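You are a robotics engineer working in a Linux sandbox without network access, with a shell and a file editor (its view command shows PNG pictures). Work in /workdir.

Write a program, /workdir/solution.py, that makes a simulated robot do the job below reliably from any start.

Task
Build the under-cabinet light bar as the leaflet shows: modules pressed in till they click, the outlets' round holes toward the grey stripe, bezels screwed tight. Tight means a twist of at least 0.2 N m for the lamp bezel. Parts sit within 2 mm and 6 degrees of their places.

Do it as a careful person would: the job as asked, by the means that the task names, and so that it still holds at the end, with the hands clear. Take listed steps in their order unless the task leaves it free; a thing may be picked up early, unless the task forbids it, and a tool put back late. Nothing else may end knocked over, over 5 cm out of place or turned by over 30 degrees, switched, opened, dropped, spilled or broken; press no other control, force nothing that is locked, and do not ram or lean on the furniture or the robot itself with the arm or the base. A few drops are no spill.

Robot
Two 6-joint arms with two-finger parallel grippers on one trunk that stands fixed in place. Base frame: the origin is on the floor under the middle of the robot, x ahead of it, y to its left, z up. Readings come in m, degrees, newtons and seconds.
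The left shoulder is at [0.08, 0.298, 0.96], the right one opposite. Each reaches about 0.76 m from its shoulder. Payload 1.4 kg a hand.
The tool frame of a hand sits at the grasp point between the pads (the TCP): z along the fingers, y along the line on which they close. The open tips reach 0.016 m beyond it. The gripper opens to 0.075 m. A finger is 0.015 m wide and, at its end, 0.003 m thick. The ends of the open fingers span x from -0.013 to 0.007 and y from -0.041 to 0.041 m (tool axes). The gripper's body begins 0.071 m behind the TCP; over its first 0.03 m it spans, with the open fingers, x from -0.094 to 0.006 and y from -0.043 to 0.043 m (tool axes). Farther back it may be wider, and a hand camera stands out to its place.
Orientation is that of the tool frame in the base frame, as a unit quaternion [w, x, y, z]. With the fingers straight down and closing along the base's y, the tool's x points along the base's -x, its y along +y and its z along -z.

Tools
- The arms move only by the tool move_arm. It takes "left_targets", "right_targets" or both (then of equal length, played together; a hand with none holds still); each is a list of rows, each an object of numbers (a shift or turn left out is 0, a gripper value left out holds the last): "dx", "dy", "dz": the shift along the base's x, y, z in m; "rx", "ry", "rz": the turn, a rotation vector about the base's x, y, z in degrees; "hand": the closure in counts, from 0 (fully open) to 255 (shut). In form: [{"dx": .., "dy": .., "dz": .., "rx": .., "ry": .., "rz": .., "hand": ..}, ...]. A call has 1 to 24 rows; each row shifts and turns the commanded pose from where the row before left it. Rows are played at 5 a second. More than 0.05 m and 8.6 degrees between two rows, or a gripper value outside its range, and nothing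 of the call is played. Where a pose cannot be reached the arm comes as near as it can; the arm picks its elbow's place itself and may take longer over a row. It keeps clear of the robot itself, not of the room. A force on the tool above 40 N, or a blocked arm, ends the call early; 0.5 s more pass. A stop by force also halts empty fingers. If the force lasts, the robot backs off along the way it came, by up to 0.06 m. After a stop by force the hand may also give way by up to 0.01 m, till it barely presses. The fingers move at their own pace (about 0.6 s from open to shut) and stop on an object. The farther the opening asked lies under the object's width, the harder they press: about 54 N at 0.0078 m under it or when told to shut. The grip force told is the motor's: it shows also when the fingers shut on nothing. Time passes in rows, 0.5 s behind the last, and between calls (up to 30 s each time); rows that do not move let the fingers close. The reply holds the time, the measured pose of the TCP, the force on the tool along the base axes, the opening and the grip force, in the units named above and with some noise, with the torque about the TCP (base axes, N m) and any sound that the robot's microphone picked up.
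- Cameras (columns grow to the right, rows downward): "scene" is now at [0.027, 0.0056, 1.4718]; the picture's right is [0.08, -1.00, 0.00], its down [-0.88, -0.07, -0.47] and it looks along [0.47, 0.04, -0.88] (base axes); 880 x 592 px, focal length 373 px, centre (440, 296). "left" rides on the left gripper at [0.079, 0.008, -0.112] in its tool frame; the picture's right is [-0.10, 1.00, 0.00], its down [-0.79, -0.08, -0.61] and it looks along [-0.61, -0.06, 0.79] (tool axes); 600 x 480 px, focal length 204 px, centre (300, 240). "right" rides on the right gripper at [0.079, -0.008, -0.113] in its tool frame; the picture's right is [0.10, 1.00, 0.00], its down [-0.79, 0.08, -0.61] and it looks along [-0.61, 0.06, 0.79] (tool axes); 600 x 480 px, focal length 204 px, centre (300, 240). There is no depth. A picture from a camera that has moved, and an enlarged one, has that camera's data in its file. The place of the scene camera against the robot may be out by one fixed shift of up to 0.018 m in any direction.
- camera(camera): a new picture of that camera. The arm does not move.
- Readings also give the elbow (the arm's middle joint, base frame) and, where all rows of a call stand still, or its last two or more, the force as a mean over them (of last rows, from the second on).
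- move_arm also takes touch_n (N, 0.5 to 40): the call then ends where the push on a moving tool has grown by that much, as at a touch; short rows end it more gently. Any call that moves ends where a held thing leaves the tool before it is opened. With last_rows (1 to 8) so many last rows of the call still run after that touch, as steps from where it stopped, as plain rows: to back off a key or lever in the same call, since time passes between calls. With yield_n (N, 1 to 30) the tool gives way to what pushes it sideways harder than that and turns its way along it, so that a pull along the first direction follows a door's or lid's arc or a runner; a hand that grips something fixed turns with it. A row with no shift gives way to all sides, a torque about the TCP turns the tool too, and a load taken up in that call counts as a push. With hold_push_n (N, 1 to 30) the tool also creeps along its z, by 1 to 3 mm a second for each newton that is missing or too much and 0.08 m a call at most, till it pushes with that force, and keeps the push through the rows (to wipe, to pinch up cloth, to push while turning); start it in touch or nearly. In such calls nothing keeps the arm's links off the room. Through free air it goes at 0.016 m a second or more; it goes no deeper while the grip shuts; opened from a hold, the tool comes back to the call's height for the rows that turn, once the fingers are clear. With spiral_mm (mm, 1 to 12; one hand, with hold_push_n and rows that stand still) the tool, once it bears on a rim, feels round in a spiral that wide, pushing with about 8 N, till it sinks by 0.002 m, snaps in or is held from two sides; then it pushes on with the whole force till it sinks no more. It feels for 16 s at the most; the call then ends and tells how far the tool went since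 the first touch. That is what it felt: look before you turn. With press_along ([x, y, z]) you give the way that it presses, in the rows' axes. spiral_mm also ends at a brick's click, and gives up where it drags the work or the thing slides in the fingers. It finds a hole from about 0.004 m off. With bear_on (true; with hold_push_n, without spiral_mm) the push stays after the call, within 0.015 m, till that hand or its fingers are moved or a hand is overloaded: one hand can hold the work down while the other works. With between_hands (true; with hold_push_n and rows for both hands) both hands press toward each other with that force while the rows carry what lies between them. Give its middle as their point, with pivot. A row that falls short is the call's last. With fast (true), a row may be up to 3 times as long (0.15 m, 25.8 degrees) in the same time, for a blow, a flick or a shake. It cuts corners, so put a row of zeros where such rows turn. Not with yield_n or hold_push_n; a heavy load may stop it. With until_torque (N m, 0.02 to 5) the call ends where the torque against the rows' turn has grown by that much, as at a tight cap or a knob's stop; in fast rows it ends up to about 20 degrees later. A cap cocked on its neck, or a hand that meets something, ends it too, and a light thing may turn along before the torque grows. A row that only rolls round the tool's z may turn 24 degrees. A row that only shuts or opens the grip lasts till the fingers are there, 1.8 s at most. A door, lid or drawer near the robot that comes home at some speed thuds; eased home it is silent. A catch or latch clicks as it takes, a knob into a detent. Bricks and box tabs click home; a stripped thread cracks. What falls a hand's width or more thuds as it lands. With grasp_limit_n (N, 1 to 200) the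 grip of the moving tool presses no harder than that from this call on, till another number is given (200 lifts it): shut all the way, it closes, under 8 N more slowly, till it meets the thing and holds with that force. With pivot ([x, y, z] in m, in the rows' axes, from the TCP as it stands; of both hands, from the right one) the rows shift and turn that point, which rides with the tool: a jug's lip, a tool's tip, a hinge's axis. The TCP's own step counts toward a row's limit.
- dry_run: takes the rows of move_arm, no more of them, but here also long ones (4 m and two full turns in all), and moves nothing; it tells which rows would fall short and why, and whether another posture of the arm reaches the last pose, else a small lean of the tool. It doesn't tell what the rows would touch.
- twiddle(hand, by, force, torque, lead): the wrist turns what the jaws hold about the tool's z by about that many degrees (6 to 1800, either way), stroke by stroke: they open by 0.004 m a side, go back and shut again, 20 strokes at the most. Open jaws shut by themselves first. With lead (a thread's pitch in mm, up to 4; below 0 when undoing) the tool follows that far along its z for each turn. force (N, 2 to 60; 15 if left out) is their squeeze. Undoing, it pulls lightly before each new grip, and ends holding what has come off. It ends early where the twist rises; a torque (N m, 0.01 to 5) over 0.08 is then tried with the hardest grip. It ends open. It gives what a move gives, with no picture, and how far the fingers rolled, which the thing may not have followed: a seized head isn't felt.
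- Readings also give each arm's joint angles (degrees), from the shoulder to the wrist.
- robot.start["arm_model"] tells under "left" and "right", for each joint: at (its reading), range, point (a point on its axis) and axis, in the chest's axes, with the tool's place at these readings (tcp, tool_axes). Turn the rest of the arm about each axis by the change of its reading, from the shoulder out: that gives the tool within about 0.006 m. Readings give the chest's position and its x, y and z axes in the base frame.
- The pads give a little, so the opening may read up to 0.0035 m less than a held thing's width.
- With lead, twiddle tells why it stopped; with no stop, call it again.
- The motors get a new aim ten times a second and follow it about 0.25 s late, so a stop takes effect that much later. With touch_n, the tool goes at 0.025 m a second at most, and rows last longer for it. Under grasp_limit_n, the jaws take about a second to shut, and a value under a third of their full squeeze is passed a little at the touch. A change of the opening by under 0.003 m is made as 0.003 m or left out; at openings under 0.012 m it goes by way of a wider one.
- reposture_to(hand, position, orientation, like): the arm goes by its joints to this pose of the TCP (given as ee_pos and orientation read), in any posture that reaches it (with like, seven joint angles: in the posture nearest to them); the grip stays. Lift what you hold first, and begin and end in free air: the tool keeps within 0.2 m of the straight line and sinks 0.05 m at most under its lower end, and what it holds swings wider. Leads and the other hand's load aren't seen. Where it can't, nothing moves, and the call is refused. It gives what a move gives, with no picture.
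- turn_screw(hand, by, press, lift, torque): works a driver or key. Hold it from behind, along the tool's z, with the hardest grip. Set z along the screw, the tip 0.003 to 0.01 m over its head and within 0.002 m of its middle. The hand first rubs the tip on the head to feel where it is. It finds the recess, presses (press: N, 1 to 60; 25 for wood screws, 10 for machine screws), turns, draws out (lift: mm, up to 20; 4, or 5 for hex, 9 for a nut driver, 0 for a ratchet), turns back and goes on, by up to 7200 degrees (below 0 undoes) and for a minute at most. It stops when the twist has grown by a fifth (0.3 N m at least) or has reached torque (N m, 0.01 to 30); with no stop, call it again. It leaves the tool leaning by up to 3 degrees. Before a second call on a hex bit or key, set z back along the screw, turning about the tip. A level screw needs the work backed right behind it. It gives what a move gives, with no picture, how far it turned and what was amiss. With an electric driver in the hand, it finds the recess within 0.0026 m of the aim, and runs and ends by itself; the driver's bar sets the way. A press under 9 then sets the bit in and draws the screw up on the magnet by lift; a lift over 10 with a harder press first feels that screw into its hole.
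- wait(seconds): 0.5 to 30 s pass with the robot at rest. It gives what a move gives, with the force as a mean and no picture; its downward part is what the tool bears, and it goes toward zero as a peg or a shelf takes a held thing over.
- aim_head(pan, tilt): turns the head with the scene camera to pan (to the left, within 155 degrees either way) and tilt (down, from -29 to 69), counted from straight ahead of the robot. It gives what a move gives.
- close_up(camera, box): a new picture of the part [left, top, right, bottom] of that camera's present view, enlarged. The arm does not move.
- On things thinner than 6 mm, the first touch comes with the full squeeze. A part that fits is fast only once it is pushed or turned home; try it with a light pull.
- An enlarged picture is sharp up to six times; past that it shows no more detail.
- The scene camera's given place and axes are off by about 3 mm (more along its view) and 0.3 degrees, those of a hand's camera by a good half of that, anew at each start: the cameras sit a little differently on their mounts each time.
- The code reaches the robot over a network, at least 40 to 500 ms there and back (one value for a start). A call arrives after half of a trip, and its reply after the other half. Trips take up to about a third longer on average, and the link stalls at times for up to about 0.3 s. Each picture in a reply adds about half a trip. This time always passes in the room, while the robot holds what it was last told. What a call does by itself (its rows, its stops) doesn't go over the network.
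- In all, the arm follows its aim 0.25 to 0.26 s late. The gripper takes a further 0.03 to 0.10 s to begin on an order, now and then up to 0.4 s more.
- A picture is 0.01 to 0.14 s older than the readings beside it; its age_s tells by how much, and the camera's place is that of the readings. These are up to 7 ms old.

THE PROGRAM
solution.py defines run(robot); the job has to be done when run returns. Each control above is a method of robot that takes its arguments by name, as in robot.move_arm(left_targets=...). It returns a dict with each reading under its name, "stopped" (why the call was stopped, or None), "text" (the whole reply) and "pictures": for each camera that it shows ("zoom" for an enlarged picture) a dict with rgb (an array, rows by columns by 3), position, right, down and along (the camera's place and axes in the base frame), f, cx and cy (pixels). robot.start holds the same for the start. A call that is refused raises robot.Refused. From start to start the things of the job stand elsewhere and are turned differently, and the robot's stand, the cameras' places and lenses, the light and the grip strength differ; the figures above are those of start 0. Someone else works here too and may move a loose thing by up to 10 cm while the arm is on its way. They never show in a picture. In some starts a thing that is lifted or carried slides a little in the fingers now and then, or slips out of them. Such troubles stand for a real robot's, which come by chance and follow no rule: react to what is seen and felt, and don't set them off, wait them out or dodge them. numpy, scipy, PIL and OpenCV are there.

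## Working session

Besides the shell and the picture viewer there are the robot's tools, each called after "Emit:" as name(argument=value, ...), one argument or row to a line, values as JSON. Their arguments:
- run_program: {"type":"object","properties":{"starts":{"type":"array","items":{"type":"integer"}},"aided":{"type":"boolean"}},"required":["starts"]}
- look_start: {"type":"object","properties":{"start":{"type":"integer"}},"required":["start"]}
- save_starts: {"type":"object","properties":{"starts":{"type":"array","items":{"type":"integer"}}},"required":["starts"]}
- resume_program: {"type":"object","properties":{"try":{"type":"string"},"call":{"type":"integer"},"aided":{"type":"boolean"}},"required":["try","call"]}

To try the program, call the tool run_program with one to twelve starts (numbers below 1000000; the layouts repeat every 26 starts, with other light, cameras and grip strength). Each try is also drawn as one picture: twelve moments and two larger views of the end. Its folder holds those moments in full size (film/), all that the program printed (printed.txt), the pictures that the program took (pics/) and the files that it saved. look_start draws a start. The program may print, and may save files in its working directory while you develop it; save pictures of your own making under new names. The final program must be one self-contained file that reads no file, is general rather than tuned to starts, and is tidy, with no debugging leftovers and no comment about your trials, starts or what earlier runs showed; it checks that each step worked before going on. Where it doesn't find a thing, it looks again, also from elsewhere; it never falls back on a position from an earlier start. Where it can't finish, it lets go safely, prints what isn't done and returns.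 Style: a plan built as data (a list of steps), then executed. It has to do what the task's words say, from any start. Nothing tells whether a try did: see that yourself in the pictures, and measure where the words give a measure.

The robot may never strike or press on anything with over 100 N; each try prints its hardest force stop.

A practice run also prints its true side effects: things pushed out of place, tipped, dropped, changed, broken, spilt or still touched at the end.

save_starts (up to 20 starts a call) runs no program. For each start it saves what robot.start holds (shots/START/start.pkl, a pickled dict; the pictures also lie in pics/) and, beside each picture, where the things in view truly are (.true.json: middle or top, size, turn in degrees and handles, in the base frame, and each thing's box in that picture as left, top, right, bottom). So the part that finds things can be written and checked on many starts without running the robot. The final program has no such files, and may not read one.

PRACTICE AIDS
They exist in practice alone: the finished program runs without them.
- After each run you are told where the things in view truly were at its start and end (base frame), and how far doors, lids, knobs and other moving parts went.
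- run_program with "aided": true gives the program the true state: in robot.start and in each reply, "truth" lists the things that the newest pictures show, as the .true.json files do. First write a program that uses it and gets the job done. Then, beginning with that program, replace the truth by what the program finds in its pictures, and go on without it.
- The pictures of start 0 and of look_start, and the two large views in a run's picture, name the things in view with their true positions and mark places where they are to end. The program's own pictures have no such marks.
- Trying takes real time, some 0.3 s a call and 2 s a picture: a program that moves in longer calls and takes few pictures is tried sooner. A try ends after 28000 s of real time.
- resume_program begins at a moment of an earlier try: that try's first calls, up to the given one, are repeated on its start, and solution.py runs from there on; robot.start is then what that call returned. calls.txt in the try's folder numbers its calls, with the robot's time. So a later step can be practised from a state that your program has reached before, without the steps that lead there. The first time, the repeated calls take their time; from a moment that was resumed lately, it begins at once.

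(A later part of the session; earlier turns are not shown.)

```bash
cd /workdir && cat src/i_handler.py
```

```text
# ---------------------------------------------------------------- taking up and setting down

GRIP = {"cover": 40, "reflector": 25, "lens": 25, "bezel": 25}
FULL_GRIP = 200


def squeezed(form, held):
    """Where a part ends up in the tool frame once the pads have squared and centred it."""
    closing = held[1, :3] * (1, 1, 0)
    if form not in ROUND:
        closing[0 if form in ONE_WAY else abs(closing[:2]).argmin()] = 0
    swing = np.cross(held[:3, :3] @ unit(closing), (0, 1, 0))
    rotation = rot(unit(swing) * math.asin(min(1.0, norm(swing)))) @ held[:3, :3]
    pinch = np.array([0, 0, PINCH_HEIGHT[form] + 4]) * MM
    return frame(apply(held, pinch) * (1, 0, 1) - rotation @ pinch, rotation)


def likeliest_form(tracker, picture, part):
    """The form and pose that account for the most edges; what was thought so far counts a little more."""
    view, options = overhead([picture], tracker.camera(picture)), []
    blockers = [(tracker.built, inverse(view.read) @ tracker.bar(), 1 * MM)]
    for _, guess in [(0, part), *match_forms(view, part.kind, *part.middle[:2], 24, blockers)]:
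        probe = tracker.twin()
        probe.follow(WHOLE.get(guess.form, SHAPES[guess.form]), guess.pose, (3, 3, 0.3, 1, 1, 4))
        share = probe.fit([picture], "part", 6, least=0.3)
        merit = (share - 1 / 3) * probe.edges(picture, "part")[:, 7].sum()
        log("  examine", guess.form, rel(guess.pose)[[0, 1, 5]], "%.2f %.2f %.1f" % (_, share, merit))  #D
        options.append((merit * (1.1 if guess.form == part.form else 1) + 5 * (guess is part), guess.form, probe.part()))
    return max(options, key=lambda option: option[0])[1:]


class Handler(Bench):
    """Takes parts up and sets them down."""

    def __init__(self, robot):
        super().__init__(robot)
        self.held, self.held_gap = None, 0.0

    def sight(self, arm, part):
        """Finds a loose part exactly. Tells whether it lies as was thought."""
        rolls = (0,) if part.form in ROUND else (-6, -3, 0, 3, 6)
        picture, share, _ = self.look(arm, 14, wide=True, rolls=rolls)
        if share < FOUND:
            self.missed.append(part)
            if part.standing:
                part.checked = False
            else:
                self.parts.remove(part)
            raise Trouble(f"the {part.kind} isn't where it was")
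        pose = self.tracker.part()
        sense = facing(part.form, picture, self.tracker.seen(picture, "part"))
        log("  sighted", part.form, rel(inverse(part.pose) @ pose), "facing %.2f" % sense)  #D
        moved, part.pose = norm(pose[:3, 3] - part.pose[:3, 3]), pose
        return part.weigh(sense) and part.sure and moved < 10 * MM

    def watch(self, part):
        unrest = (0.1, 0, 0) if part.standing else (1, 1.5, 1.5) if part.form in FALLS else (3, 4, 4)
        self.tracker.follow(SHAPES[part.form], part.pose, (6, 6, *unrest, 0 if part.form in ROUND else 5))

    def examine(self, arm, part):
        """Tries all the ways in which a part can lie. It is checked once that bears out what was thought."""
        tracker = self.tracker
        tracker.forget()
        tracker.fit([arm.picture()], "bar", 8, least=0.7)
        picture = arm.picture(apply(inverse(tracker.camera(arm.view())), part.middle), 0.07)
        stash(self, part, picture)  #D
        form, pose = likeliest_form(tracker, picture, part)
        part.checked, part.belief = form == part.form, 0.0
        part.form, part.pose = form, upright(*pose[:2, 3], TABLE_Z, yaw_of(pose))

    def inspect(self, part):
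        """Looks at a part from close by till it is clear how it lies and which way it faces.

        If that stays in doubt, the likeliest way is taken; taking it up and fitting it then put that to the test.
        """
        axis = part.pose[:3, 1] if part.form == "cover" else None
        for side, pose in itertools.islice(self.viewpoints(part.pose, axis), 5):
            arm = self.call_up(side)
            arm.spread(OPEN)
            self.travel(arm, pose)
            if not part.checked:
                self.examine(arm, part)
            self.watch(part)
            self.sight(arm, part)
            if part.sure:
                return
        log("  GUESSED", part.form)  #D
        part.checked, part.belief = True, 0.6

    def take(self, part, grasp):
        """Takes up a part. Returns the arm, or nothing if the part turned out to lie otherwise."""
        arm, tracker, form = self.call_up(grasp.side), self.tracker, part.form
        hold = grasp_pose(form, grasp.heading, grasp.tilt, grasp.bank, grasp.short)
        away = turn(2, grasp.heading) @ turn(0, grasp.bank)[:, 2]
        top = height_of(form) - PINCH_HEIGHT[form] * MM
        square = is_square(form, grasp)

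        def tool(up):
            return tracker.part() @ shifted(hold, up * away)

        self.watch(part)
        arm.spread(grasp.opening)
        self.travel(arm, tool(top + 22 * MM))
        if not self.sight(arm, part):
            return None
        self.settle(arm, tool(top + 6 * MM), (4, 2.5, 5))
        arm.go(tool(0), 5 * MM)
        self.look(arm, 3)
        self.settle(arm, tool(0), (3, 3.5, 3.5 if form in FALLS else 1.7))
        if not square:
            arm.shut(6)
        arm.shut(GRIP.get(part.kind, FULL_GRIP))
        log("  shut", "%.1f" % (arm.gap * 1000))  #D
        if not -4.5 * MM < arm.gap - width_of(form, grasp.heading) < 2 * MM:
            part.checked = False
            raise Trouble(f"the fingers didn't get hold of the {part.kind}")
        spread = (1.5, 1.5, 1.5, 1.5, 1.5, 1.5) if square else (6, 4, 4, 4, 8, 4)
        tracker.follow(SHAPES[form], squeezed(form, inverse(arm.pose()) @ tracker.part()), spread, arm.side)
        self.parts.remove(part)
        self.held, self.held_gap = part, arm.gap
        arm.rise(25 * MM)
        self.check_hold(arm, 4 if square else 12)
        return arm

    def settle(self, arm, pose, within):
        """Comes down on a pose till the tool is so near (mm): along the heading, the closing line and upward."""
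        axes = np.array([np.cross(pose[:3, 1], (0, 0, 1)), pose[:3, 1], (0, 0, 1)])
        for tries in range(7):
            miss = axes @ (arm.pose() - pose)[:3, 3] / MM
            log("  settle", miss)  #D
            if (abs(miss) < np.array(within) * (1 + 0.2 * max(0, tries - 1))).all():
                return
            if miss[2] < -0.7 * within[2]:
                arm.go(raised(pose, 8 * MM), 6 * MM, rest=1)
            arm.go(pose, 6 * MM)
        raise Trouble(f"the {arm.side} hand doesn't come to rest where it should")

    def find_held(self, arm, span=4):
        """Finds how the part lies in the fingers now, and tells whether that worked."""
        if self.look(arm, span)[1] >= 0.55:
            return True
        self.tracker.loosen(PART_STATE, (5, 5, 5, 6, 6, 6))
        return self.look(arm, 14, rolls=(-10, 0, 10))[1] >= FOUND

    def check_hold(self, arm, span=4):
        if arm.gap < self.held_gap - 5 * MM or not self.find_held(arm, span):
            raise Trouble(f"the {self.held.kind} isn't in the fingers as it should be")

    def tool_for(self, pose):
        """The tool's pose that gives the held part this one."""
        return pose @ inverse(self.tracker.part())

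    def release(self, arm, by=9 * MM):
        """Lets go; the tracker goes on following the part."""
        tracker = self.tracker
        arm.relax()
        pose = arm.pose() @ tracker.part()
        arm.spread(min(OPEN, arm.gap + by))
        tracker.follow(tracker.shape, pose, (1.5, 1.5, 1.5, 2, 2, 2))
        self.held = None

    def set_down(self, arm, place):
        part, tracker = self.held, self.tracker
        self.travel(arm, self.tool_for(raised(place, 16 * MM)))
        tracker.loosen(PART_STATE, np.ones(6))
        self.find_held(arm)
        arm.go(self.tool_for(raised(place, 3 * MM)), 4 * MM, rest=1)
        arm.bear([(self.tool_for(place), force * DOWN) for force in (1, 2, 3)], tracker.part()[:3, 3], rest=2)
        self.release(arm, OPENING[part.form] * MM - arm.gap)
        pose = tracker.part()
        log("  set down", rel(inverse(place) @ pose))  #D
        part.checked &= lean_of(place) < 5
        if lean_of(place) > 45 and part.form in FALLS:
            then = FALLS[part.form].then
            part.form, pose = then, pose @ SHAPES[part.form].rest @ inverse(SHAPES[then].rest)
        part.pose = upright(*pose[:2, 3], TABLE_Z, yaw_of(pose))
        self.parts.append(part)
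        arm.rise(TABLE_Z + height_of(part.form) + 31 * MM - arm.pose()[2, 3])

    def put_by(self, arm, step):
        """Sets the held part down where it can be taken up well; a fallen one turned, if this hold allows it."""
        room, bar, form, held = self.room(), self.tracker.bar(), self.held.form, self.tracker.part()
        if form in FALLS:
            costs, places = turn_costs(room, arm.side, form, bar, inverse(held)[None])
            log("  turn cost %.1f" % costs.min(initial=NOWHERE))  #D
            if costs.min(initial=NOWHERE) < NOWHERE:
                return self.set_down(arm, places[costs.argmin()])
        onward = onward_costs(room, step, form, bar)
        for lean in (0, 6, 12, 20):
            cost, place = choose_spot(room, bar, arm.side, form, held, onward, lean)
            if lean: log("  LEAN", lean, cost)  #D
            if cost < NOWHERE:
                return self.set_down(arm, place)
        log("  ANY SPOT")  #D
        return self.set_down(arm, any_spot(room, bar, arm.side, form, held))

    def choose(self, step):
        """The part that suits a step best, and the grasp for it."""
        bar, options = self.tracker.bar(), []
        for part in self.parts:
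            if part.kind == step.kind:
                room = self.room(without=part)
                grasp = choose_grasp(room, part.form, part.pose, onward_costs(room, step, part.form, bar))
                options.append((grasp.cost - 6 * part.pose[1, 3], part, grasp))
        if not options:
            raise Trouble(f"no {step.kind} was found")
        _, part, grasp = min(options, key=lambda option: option[0])
        log("choose", part.form, rel(part.pose)[[0, 1, 5]], grasp.side, np.array([grasp.cost, grasp.opening * 1000, *grasp[3:]]))  #D
        return part, grasp

    def go_for(self, part, grasp):
        """Does what comes next to get a part into a hand. Returns the arm once it holds the part."""
        if not part.sure:
            return self.inspect(part)
        if grasp.cost >= NOWHERE:
            raise Trouble(f"the {part.kind} is out of reach")
        return self.take(part, grasp)

    def hemmed_in(self):
        """The parts that could later be reached only close over loosely stacked ones, with grasps for now."""
        bar, anyhow = self.tracker.bar(), dict.fromkeys(SIDES, 0)
        for part in self.parts:
            if part.pose[0, 3] > bar[0, 3] and part.form in (*LOOSE, "bezel"):
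                now, later = (choose_grasp(room, part.form, part.pose, anyhow)
                              for room in (self.room(part), self.room(part, [(STACKS, bar)])))
                if now.cost >= NOWHERE or later.cost > now.cost + 2.5:
                    log("gather", part.kind, rel(part.pose)[:2], now.cost, later.cost)  #D
                    yield part, now

    def gather(self, steps):
        """Brings the hemmed-in parts before the housing."""
        for _ in range(12):
            part, grasp = next(self.hemmed_in(), (None, None))
            if part is None:
                return
            if arm := self.go_for(part, grasp):
                self.put_by(arm, next(step for step in reversed(steps) if step.kind == part.kind))

    def fetch(self, step):
        """Gets a part into a hand such that it can be fitted. Returns the arm and the seat, turned to suit."""
        for _ in range(16):
            part, grasp = self.choose(step)
            arm = self.go_for(part, grasp)
            if arm is None:
                continue
            if part.form in FALLS:
                self.put_by(arm, step)
                continue
            room, bar, folds = self.room(), self.tracker.bar(), SYMMETRY[step.kind]
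            turns = np.array([upright(0, 0, 0, 360 * k / folds) for k in range(folds)])
            costs = mount_costs(room, arm.side, step, bar, turns @ inverse(self.tracker.part()))
            allowed = detour_cost(step.kind, onward_costs(room, step, step.kind, bar))
            allowed += (grasp.tilt / 30) ** 2 + 1 + 3 * part.set_downs
            log("  mount cost %.1f of %.1f" % (costs.min(), allowed), "held", rel(inverse(grasp_pose(step.kind, grasp.heading - skew_of(step.kind, grasp.heading), grasp.tilt)) @ inverse(self.tracker.part())))  #D
            deep = apply(inverse(self.tracker.part()), TIP)[2] < LOWEST_PINCH.get(step.kind, 0) * MM
            if costs.min() < allowed and is_square(step.kind, grasp) and not deep:
                return arm, step.seat @ turns[costs.argmin()]
            self.put_by(arm, step)
            part.set_downs += 1
        raise Trouble(f"no good hold on the {step.kind} was found")
```

```bash
cd /workdir && cat src/j_fitter.py src/k_main.py
```

```text
# ---------------------------------------------------------------- fitting

SIDE_PUSHES = (1.6, 2.3, 3.0, 3.7, 4.4)
NUDGES = [(0, 0), (0, 0), (-1.5, 1.5), (-1.5, -1.5), (1.5, 0), (-2.5, 0)]
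PRESSES = (8, 12, 16, 19, 22, 25, 28, 31, 34)
FEEL = 3.0
TIGHT = 0.3


class Astray(Trouble):
    """A part that was let go isn't in its seat."""


class Fitter(Handler):
    """Fits parts to the housing."""

    @property
    def clicks(self):
        return sum(arm.clicks for arm in self.arms.values())

    def offset(self, arm, seat):
        """The followed part's pose in its seat's axes."""
        tracker = self.tracker
        if tracker.holder == "bar":
            return inverse(seat) @ tracker.part()
        return inverse(tracker.bar() @ seat) @ arm.pose() @ tracker.part()

    def depth(self, arm, seat):
        """How many mm the part still has to sink."""
        return self.offset(arm, seat)[2, 3] / MM

    def within(self, arm, seat, depth, aside=2.5, lean=5):
        """Whether the part is over its seat and no more than so many mm short of it."""
        offset = self.offset(arm, seat)
        near = -3 * MM < offset[2, 3] < depth * MM and norm(offset[:2, 3]) < aside * MM and lean_of(offset) < lean
        return near and self.tracker.shape is not None

    def entered(self, arm, kind, seat, slack=0.0):
        """Whether the held part is well in its seat."""
        entry = ENTRIES[kind]
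        return self.clicks > 0 or self.within(arm, seat, entry.inside, entry.aside + slack, 2 * entry.aside)

    def look_at_work(self, arm, span=4):
        """Finds the housing and the followed part in one look."""
        tracker = self.tracker
        tracker.loosen(BAR_STATE, NUDGED)
        tracker.loosen(PART_STATE, np.ones(6) * bool(self.held))
        picture, part, housing = self.look(arm, span, wide=True)
        if housing < HOUSING_FOUND:
            raise Trouble("the housing isn't where it was")
        if self.held and part < 0.55:
            self.check_hold(arm)
        elif self.held and self.held.kind == "outlet" and facing("outlet", picture, tracker.seen(picture, "part")) < -0.4:
            raise Trouble("the outlet faces the wrong way")
        return part

    def approach(self, arm, pose):
        if norm((arm.pose() - pose)[:2, 3]) > 15 * MM or apart(arm.pose(), pose)[1] > 12:
            self.travel(arm, pose)
        else:
            arm.go(pose, 6 * MM)

    def still_lies(self, arm, seat, base, others):
        """Tells, with the next part in hand, whether the loose part that it is to cover is in its seat."""
        tracker = self.tracker
        self.travel(arm, self.tool_for(raised(tracker.bar() @ seat, (ENTRIES[self.held.kind].height + 42) * MM)))
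        self.look_at_work(arm)
        probe = tracker.twin()
        probe.built = assembled(others).joined(tracker.shape, inverse(tracker.bar()) @ arm.pose() @ tracker.part())
        probe.follow(SHAPES[base.kind], base.seat, (1, 1, 0.7, 1.5, 1.5, 0), "bar")
        picture = arm.picture(apply(probe.seen(arm.view(), "part"), (0, 0, 0)), 0.04)
        share = probe.fit([picture], "part", 2, least=FOUND)
        offset = inverse(base.seat) @ probe.part()
        led = colours(picture, probe.seen(picture, "bar") @ upright(*base.seat[:2, 3], 0), patch((-4, 4), (-4, 4), 20.6))
        yellow = np.median(tint(led, np.zeros(3))[2])
        shown(probe, [picture], share, 0, False)  #D
        log("  beneath", base.kind, "%.2f yellow %.2f" % (share, yellow), rel(offset))  #D
        covered = base.kind == "reflector" or yellow < 0.22
        return covered and share >= FOUND and norm(offset[:3, 3]) < 2.5 * MM and lean_of(offset) < 5

    def lean_in(self, arm, kind, seat, nudge):
        """Dips one edge of the part into its seat, slides it till it meets the wall, and rights it."""
        tracker, entry = self.tracker, ENTRIES[kind]
        axes = tracker.bar()[:3, :3]
        lead, inboard = outward(arm.side, tracker.bar() @ seat), np.zeros(3)
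        if kind in MODULES:
            lead = axes @ unit(np.sign(lead @ axes) * (1, 1, 0))
        if kind == "cover":
            lead, inboard = axes[:, 0] * np.sign(axes[0, 0]), -np.sign(seat[1, 3]) * axes[:, 1]
        aside = (nudge[0] * lead + nudge[1] * np.cross((0, 0, 1), lead) * (kind != "cover")) * MM

        def tool(lean, back, up, out=0.0):
            pose = raised(tracker.bar() @ seat, entry.height * MM)
            pose = tipped(pose[:3, 3] + lead * entry.reach * MM, lead, lean * LEAN * np.sign(entry.reach)) @ pose
            return self.tool_for(shifted(pose, aside - (back * lead + up * DOWN + out * inboard) * MM))

        def bear(*keys):
            arm.bear(keys, tracker.part()[:3, 3])
            log("  bear", rel(inverse(frame(rotation=seat[:3, :3].T)) @ self.offset(arm, seat) @ frame(rotation=seat[:3, :3].T)), np.round(keys[-1][1], 1))  #D
            return (tool(1, -1, -2) - arm.pose())[:3, 3] * (1, 1, 0) / MM, self.depth(arm, seat)

        self.approach(arm, tool(1, entry.back, 14, 4))
        self.look_at_work(arm)
        arm.go(tool(1, entry.back, 4, 4), 3 * MM)
        hug = 1.8 * inboard
        if kind == "cover":
            self.settle(arm, tool(1, entry.back, 2.5, 3), (2.5, 2.5, 2))
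            arm.play(arm.rows(arm.line(tool(1, entry.back, 2.5)), tracker.part()[:3, 3], hug) + [{}] * 2)
        else:
            arm.go(tool(1, entry.back, -2), 2 * MM, rest=0)
        left, dipped = bear(*[(tool(1, entry.back, -2), hug + share * FEEL * DOWN) for share in (0.3, 0.6, 1)])
        push = 0 * lead
        for strength in SIDE_PUSHES:
            before = left @ lead
            push = lead if kind == "cover" else unit(left + lead * max(1, 4 - before))
            left, depth = bear((tool(1, 0, -2), hug + strength * push + FEEL * DOWN))
            if depth < dipped - 2.5 or left @ lead < -1.2:
                push = 0 * lead
                break
            if depth < dipped - 0.6 and before - 0.5 < left @ lead < 1.5:
                break
        bear(*[(tool(lean, 0, -2), hug + 1.2 * push + FEEL * DOWN) for lean in (0.67, 0.33, 0)])

    def sink(self, arm, kind, seat, rock=0.0):
        """Lets the part down as far as it goes easily, rocking it by so many degrees."""
        floor, before = ENTRIES[kind].floor, np.inf
        while floor + 1 < self.depth(arm, seat) < before - 0.7:
            before = self.depth(arm, seat)
            pose = raised(self.tracker.bar() @ seat, max(floor, before - 4) * MM)
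            ways = [tipped(pose[:3, 3], turn(2, 90 * k)[0], rock) for k in range(4 if rock else 1)] + [np.eye(4)]
            arm.bear([(self.tool_for(way @ pose), (FEEL + 1 + rock) * DOWN) for way in ways], self.tracker.part()[:3, 3])
            log("  sunk", rel(self.offset(arm, seat)), rock)  #D
        arm.relax()
        self.look_at_work(arm)
        log("  in?", rel(self.offset(arm, seat)))  #D

    def insert(self, arm, kind, seat):
        """Brings the held part well into its seat."""
        entry = ENTRIES[kind]
        for nudge in NUDGES:
            self.lean_in(arm, kind, seat, nudge)
            self.sink(arm, kind, seat)
            if not self.entered(arm, kind, seat) and self.within(arm, seat, entry.height + 2):
                self.sink(arm, kind, seat, rock=2.5)
            if self.entered(arm, kind, seat):
                return
            arm.rise((entry.height + 8 - self.depth(arm, seat)) * MM, 4 * MM)
        raise Trouble(f"the {kind} doesn't go into its seat")

    def press(self, arm, pose, point, most=PRESSES[-1]):
        """Pushes down harder and harder till there is a click or the arm can do no more."""
        arm.lag[:] = 0
        push, clicks = FEEL * DOWN, self.clicks
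        for force in PRESSES:
            harder = arm.firm_push(pose, point, force)
            if self.clicks > clicks or force > most or harder is None:
                break
            if not arm.bear([(pose, (push + harder) / 2), (pose, harder)], point, 2, may_stop=True):
                return
            push = harder
            log("  press", force, push, arm.reply[arm.side + "_ft_force"], (arm.pose() - pose)[:3, 3] * 1000, self.clicks)  #D
        arm.bear([(pose, share * push) for share in (0.6, 0.3, 0)], point, 2)

    def push_home(self, arm, kind, seat, up, most):
        """Presses a part that stands in its seat, so many mm short of home, with the fingertips."""
        tracker, gap = self.tracker, {"cover": 0, "lamp": 24 * MM}.get(kind, 27 * MM)
        top = {"cover": 30, "lamp": 15.6}.get(kind, 32) * MM
        tip, room = np.array([5, 0, 15.5]) * MM, self.room()
        headings = np.arange(0, 360, 10 if kind in ROUND else 90 if kind in MODULES else 180)
        angles = np.array(list(itertools.product(headings, np.arange(3, 46, 3))))
        poses = np.array([frame((0, 0, top) - attitude(*pair) @ tip, attitude(*pair)) for pair in angles])
        costs = room.cost(arm.side, raised(tracker.bar() @ seat, 4 * MM) @ poses, gap) + (angles[:, 1] / 20) ** 2
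        if costs.min() >= NOWHERE:
            raise Trouble(f"the {kind} can't be pressed")

        def tool(height):
            return raised(tracker.bar() @ seat, height * MM) @ poses[costs.argmin()]

        arm.spread(gap)
        self.approach(arm, tool(up + 16))
        self.look_at_work(arm)
        self.settle(arm, tool(up + 5), (3, 1.5, 3))
        arm.go(tool(up), 3 * MM, rest=0)
        for height in np.arange(up, -2, -2):
            arm.bear([(tool(max(0, height)), 4 * DOWN)], tip)
        log("  tips on", angles[costs.argmin()], (arm.pose() - tool(0))[:3, 3] * 1000)  #D
        self.press(arm, tool(0), tip, most)
        arm.rise(30 * MM)

    def inspect_seat(self, arm, kind, seat, play, good, up=0.0, strict=False):
        """Tells whether a part that was let go is no more than so many mm (good) short of its seat.

        Play is how far it can lie off (mm, degrees). In doubt it is looked at from other sides too;
        if it isn't found at all, the tracker stops following it.
        """
        tracker, seen, play = self.tracker, False, np.array(play, float)
        others = (pose for side, pose in self.viewpoints(tracker.bar() @ seat) if side == arm.side)
        for pose in itertools.chain([None], itertools.islice(others, 2)):
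            if pose is not None:
                arm.spread(OPEN)
                self.travel(arm, pose)
            if seen:
                tracker.loosen(PART_STATE, play / 2)
            else:
                play *= 1 if pose is None else 1.8
                tracker.follow(SHAPES[kind], raised(seat, up * MM), play, "bar")
            share = self.look_at_work(arm, 2 * max(play[:3]))
            log("  sits", rel(self.offset(arm, seat)))  #D
            if share >= (CLEAR if strict else FOUND) and self.within(arm, seat, good, 1.8, 3 if strict else 5):
                return True
            seen |= share >= FOUND and self.depth(arm, seat) > -3
        if not seen:
            tracker.forget()
        return False

    def slide_on(self, arm, kind, seat):
        self.insert(arm, kind, seat)
        self.release(arm)
        arm.rise(30 * MM)
        arm.spread(50 * MM)

    def push_flush(self, arm, kind, seat):
        for most in (12, 22, 0):
            if self.inspect_seat(arm, kind, seat, (0.4, 0.6, 6, 1, 1, 0.5), 1.2 if most == 12 else 1.9, 2):
                return
            if not self.within(arm, seat, 20, 3):
                raise Astray("the cover isn't on its rail")
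            if most:
                self.push_home(arm, kind, seat, max(0, self.depth(arm, seat)), most)
                arm.spread(50 * MM)
        raise Trouble("the cover doesn't sit flush")

    def press_in(self, arm, kind, seat):
        self.insert(arm, kind, seat)
        if not self.clicks:
            self.press(arm, self.tool_for(self.tracker.bar() @ seat), self.tracker.part()[:3, 3])
        self.release(arm, 8 * MM)
        arm.rise(30 * MM)

    def click_home(self, arm, kind, seat):
        sits = self.inspect_seat(arm, kind, seat, (0.5, 0.5, 3, 1, 1, 0.5), 5)
        if not sits and not self.clicks:
            raise Astray(f"the {kind} isn't down in its seat")
        if sits and (not self.clicks or self.depth(arm, seat) > 2.5):
            self.push_home(arm, kind, seat, max(1, self.depth(arm, seat)), 22 if self.clicks else PRESSES[-1])
        if not self.clicks:
            raise Trouble(f"the {kind} hasn't clicked")

    def lay_in(self, arm, kind, seat):
        self.insert(arm, kind, seat)
        arm.bear([(self.tool_for(self.tracker.bar() @ seat), FEEL * DOWN)], self.tracker.part()[:3, 3], 2)
        self.release(arm)
        arm.rise(25 * MM)

    def put_over(self, arm, kind, seat):
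        """Lowers the held part straight till it rests, and lets go."""
        tracker, entry = self.tracker, ENTRIES[kind]

        def above(height):
            return self.tool_for(raised(tracker.bar() @ seat, height * MM))

        for _ in range(4):
            self.approach(arm, above(entry.height + 16))
            self.look_at_work(arm)
            self.settle(arm, above(entry.height + 2), (2, 2, 3))
            arm.go(above(entry.floor + 2), 3 * MM, rest=0)
            arm.bear([(above(entry.floor), force * DOWN) for force in (1, 2, 3)], tracker.part()[:3, 3], 2)
            arm.relax()
            self.look_at_work(arm)
            log("  on?", rel(self.offset(arm, seat)))  #D
            if self.entered(arm, kind, seat):
                return self.release(arm, 15 * MM)
            arm.go(above(entry.height + 6), 4 * MM)
        raise Trouble(f"the {kind} doesn't go onto its seat")

    def lay_on(self, arm, kind, seat):
        self.put_over(arm, kind, seat)
        arm.rise(12 * MM)
        self.line_up(arm, seat)

    def swing(self, arm, place, hold):
        """Turns the open fingers round a place on the housing, till they have this pose in its axes."""
        place = self.tracker.bar() @ place
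        back = yaw_of(arm.pose() @ inverse(place @ hold))
        angles = np.linspace(back, 0, 2 + int(abs(back) / 7))
        arm.follow([arm.wanted(place @ upright(0, 0, 0, angle) @ hold) for angle in angles])

    def line_up(self, arm, seat):
        """Shuts the fingers lightly round a lamp and what lies on it, from two sides, to set them in line."""
        tracker, place, opening = self.tracker, upright(*seat[:2, 3], 3 * MM), 58 * MM

        def tool(hold, up=0):
            return raised(tracker.bar() @ place, up * MM) @ hold

        headings, tilt = choose_stroke(self.room(), arm.side, "lamp", tracker.bar() @ place, opening)
        first, second = sorted((grasp_pose("lamp", heading, tilt) for heading in headings[:16][[0, -1]]),
                               key=lambda hold: apart(arm.pose(), tool(hold))[1])
        log("  line up", headings[0], headings[-1], tilt)  #D
        tracker.follow(tracker.shape, seat, (2, 2, 2, 4, 4, 0), "bar")
        arm.spread(opening)
        self.approach(arm, tool(first, 36))
        self.look_at_work(arm)
        self.settle(arm, tool(first, 27), (3, 2.5, 4))
        arm.go(tool(first), 5 * MM)
        for hold in (first, second):
            if hold is second:
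                self.swing(arm, place, hold)
            self.settle(arm, tool(hold), (3, 2.5, 2.5))
            arm.shut(6)
            log("  pinched %.1f" % (arm.gap * 1000))  #D
            arm.spread(opening)
        arm.rise(45 * MM)

    def check_lying(self, arm, kind, seat):
        for strict in (True, True, False):
            if self.inspect_seat(arm, kind, seat, (2, 2, 2, 4, 4, 0), 1.8, strict=strict):
                return
            if not strict or not self.within(arm, seat, 8, 6, 15):
                raise Astray(f"the {kind} lies askew")
            self.line_up(arm, seat)

    def screw_tight(self, arm, kind, seat):
        tracker, place, opening = self.tracker, upright(*seat[:2, 3], 3 * MM), 70 * MM
        tracker.follow(SHAPES[kind], place, np.zeros(6), "bar")
        headings, tilt = choose_stroke(self.room(), arm.side, kind, tracker.bar() @ place, opening)
        log("  stroke", headings[0], headings[-1], tilt)  #D

        def tool(heading):
            return tracker.bar() @ place @ grasp_pose(kind, heading, tilt)

        arm.spread(opening)
        if norm(arm.pose()[:3, 3] - tool(0)[:3, 3]) > 25 * MM:
            self.travel(arm, tool(headings[0]))
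        turned, stops = 0.0, 0
        while stops < 2:
            self.swing(arm, place, grasp_pose(kind, headings[0], tilt))
            tracker.loosen(BAR_STATE, (1, 1, 0.3))
            share = tracker.fit([arm.picture()], "bar", 6, least=0.6)
            arm.shut(22)
            if turned > 1700 or abs(arm.gap - width_of(kind, 0)) > 3 * MM:
                raise Astray("the bezel doesn't come tight")
            start, point = arm.pose(), inverse(grasp_pose(kind, 0, tilt))[:3, 3]
            rows = arm.rows([arm.wanted(tool(heading)) for heading in headings[1:]], point, FEEL * DOWN)
            ran = arm.play(rows + [{}], may_stop=True, until_torque=TIGHT)
            angle = -yaw_of(arm.pose() @ inverse(start))
            turned, stops = turned + angle, 0 if ran else stops + 1 if angle < 20 else 1
            log("  turned %.0f" % turned, "%.2f" % share, tracker.state[BAR_STATE], "gap %.1f" % (arm.gap * 1000), arm.reply[arm.side + "_ft_torque"], (arm.pose() - tool(headings[-1]))[:3, 3] * 1000)  #D
            arm.relax()
            arm.spread(opening)
        arm.rise(35 * MM)
        if not self.inspect_seat(arm, kind, seat, (0.5, 0.5, 3, 2, 2, 0), 1.9):
            raise Trouble("the bezel is stiff before it is down")
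# ---------------------------------------------------------------- the job

MOST_TROUBLES = 14


class Builder(Fitter):
    """Carries out the plan's steps, and picks up again after whatever goes wrong."""

    def __init__(self, robot, plan):
        super().__init__(robot)
        self.plan, self.step = plan, plan[0]
        self.done, self.placed = set(), {}
        self.troubles, self.doubts = collections.Counter(), collections.Counter()
        self.informed = False

    def open_steps(self):
        return [step for step in self.plan if step.name not in self.done]

    def done_steps(self, but=None):
        return [step for step in self.plan if step.name in self.done and step is not but]

    def take_stock(self):
        self.tracker.built = assembled(self.done_steps())
        self.needed = collections.Counter(step.kind for step in self.open_steps() if step.name not in self.placed)

    def build(self):
        while steps := self.open_steps():
            try:
                if not self.informed:
                    self.regain()
                self.carry_out(steps[0])
                ckpt(self, len(self.done))  #D
            except (Trouble, self.robot.Refused) as trouble:
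                print(f"{steps[0].name}: {trouble}")
                self.informed = False
                self.mishaps.append(self.arm.pose())
                self.troubles[steps[0].name] += 1
                if isinstance(trouble, Astray):
                    self.give_up_seat()
                ckpt(self, "t%d" % sum(self.troubles.values()))  #D
                if self.troubles[steps[0].name] >= MOST_TROUBLES:
                    return

    def carry_out(self, step):
        log("=====", step.name)  #D
        self.step = step
        if step.name in self.placed:
            self.return_to(step)
        else:
            for arm in self.arms.values():
                arm.clicks = 0
            if step.kind in ("lamp", "reflector"):
                self.gather(self.plan)
            arm, seat = self.fetch(step)
            if step.base:
                self.check_base(arm, seat, step.base)
            step.place(self, arm, step.kind, seat)
            self.placed[step.name] = seat
        step.secure(self, self.arm, step.kind, self.placed[step.name])
        del self.placed[step.name]
        self.done.add(step.name)
        self.tracker.forget()
        self.take_stock()

    def check_base(self, arm, seat, base):
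        """Takes up the step beneath again, if its part doesn't seem to lie as it was left."""
        if self.doubts[base.name] < 2 and not self.still_lies(arm, seat, base, self.done_steps(but=base)):
            self.doubts[base.name] += 1
            self.done.remove(base.name)
            self.placed[base.name] = base.seat
            raise Trouble(f"the {base.name} needs another look")

    def return_to(self, step):
        """Makes sure that a part that was left in its seat is still there."""
        seat, inside = self.placed[step.name], ENTRIES[step.kind].inside
        side, pose = next(self.viewpoints(self.tracker.bar() @ seat))
        arm = self.call_up(side)
        arm.spread(OPEN)
        self.travel(arm, pose)
        play = (2, 2, inside / 2 + 1, 4, 4, 2)
        if step.kind in LOOSE or self.clicks:
            return
        if not self.inspect_seat(arm, step.kind, seat, play, inside + 0.5, inside / 3):
            raise Astray(f"the {step.kind} lies askew")

    def give_up_seat(self):
        """The part is to be taken up again from where it lies."""
        if self.tracker.holder == "bar":
            self.parts.append(Part(self.step.kind, self.tracker.bar() @ self.tracker.part(), checked=True))
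        del self.placed[self.step.name]

    def free_hand(self):
        """Lets go of whatever is held where it can't fall, and lifts the hand clear."""
        arm, step = self.arm, self.step
        arm.note(self.robot.wait(seconds=1))
        if self.held and arm.gap < self.held_gap - 5 * MM:
            log("LOST", self.held.kind, rel(arm.pose() @ self.tracker.part()))  #D
            if self.held.kind == step.kind and norm(self.offset(arm, step.seat)[:2, 3]) < 25 * MM:
                self.placed[step.name] = step.seat
            self.held = None
            self.tracker.forget()
        if self.held and self.held.kind == step.kind and self.entered(arm, step.kind, step.seat, 1.5):
            self.placed[step.name] = step.seat
            self.release(arm)
        elif self.held:
            self.put_by(arm, next(other for other in [step, *self.plan] if other.kind == self.held.kind))
        else:
            arm.spread(min(OPEN, arm.gap + 8 * MM))
        if arm.pose()[2, 3] < BAR_Z + 0.07:
            arm.rise(30 * MM)

    def regain(self):
        """Frees the hands and finds out anew where everything is."""
        self.free_hand()
        self.take_stock()
        if not self.calibrated:
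            self.calibrate()
        self.survey()
        self.informed = True
        if not self.done and not self.troubles: ckpt(self, 0)  #D

    def withdraw(self):
        """Leaves both hands empty and clear of the work."""
        for _ in range(3):
            try:
                self.free_hand()
                if self.calibrated:
                    self.park(self.arm)
                return
            except (Trouble, self.robot.Refused) as trouble:
                print(f"withdrawing: {trouble}")


def make_plan():
    """The leaflet's steps. Seats are in the housing's axes: x away from the grey stripe, y to the left."""
    def seat(y, z, yaw=0):
        return upright(0, y * MM, z * MM, yaw)

    cover, click = (Fitter.slide_on, Fitter.push_flush), (Fitter.press_in, Fitter.click_home)
    plan = [Step("left end cover", "cover", seat(222.75, -30), *cover),
            Step("right end cover", "cover", seat(-222.75, -30, 180), *cover)]
    modules = [("first outlet", "outlet"), ("second outlet", "outlet"), ("USB module", "usb"), ("switch", "switch")]
    plan += [Step(name, kind, seat(y, -21.2, 180), *click) for (name, kind), y in zip(modules, POCKETS)]
    for kind, z, *how in (("lamp", 0, *click), ("reflector", 16.5, Fitter.lay_in, Fitter.check_lying),
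                          ("lens", 23, Fitter.lay_on, Fitter.check_lying),
                          ("bezel", 0, Fitter.put_over, Fitter.screw_tight)):
        bases = plan[-3:] if plan[-1].kind in LOOSE else [None] * 3
        plan += [Step(f"{where} {kind}", kind, seat(y, z), *how, base)
                 for where, y, base in zip(("left", "middle", "right"), SOCKETS, bases)]
    return plan


def run(robot):
    builder = Builder(robot, make_plan())
    builder.build()
    builder.withdraw()
    left = [step.name for step in builder.open_steps()]
    print(f"Not done: {', '.join(left)}." if left else "The light bar is built.")
```

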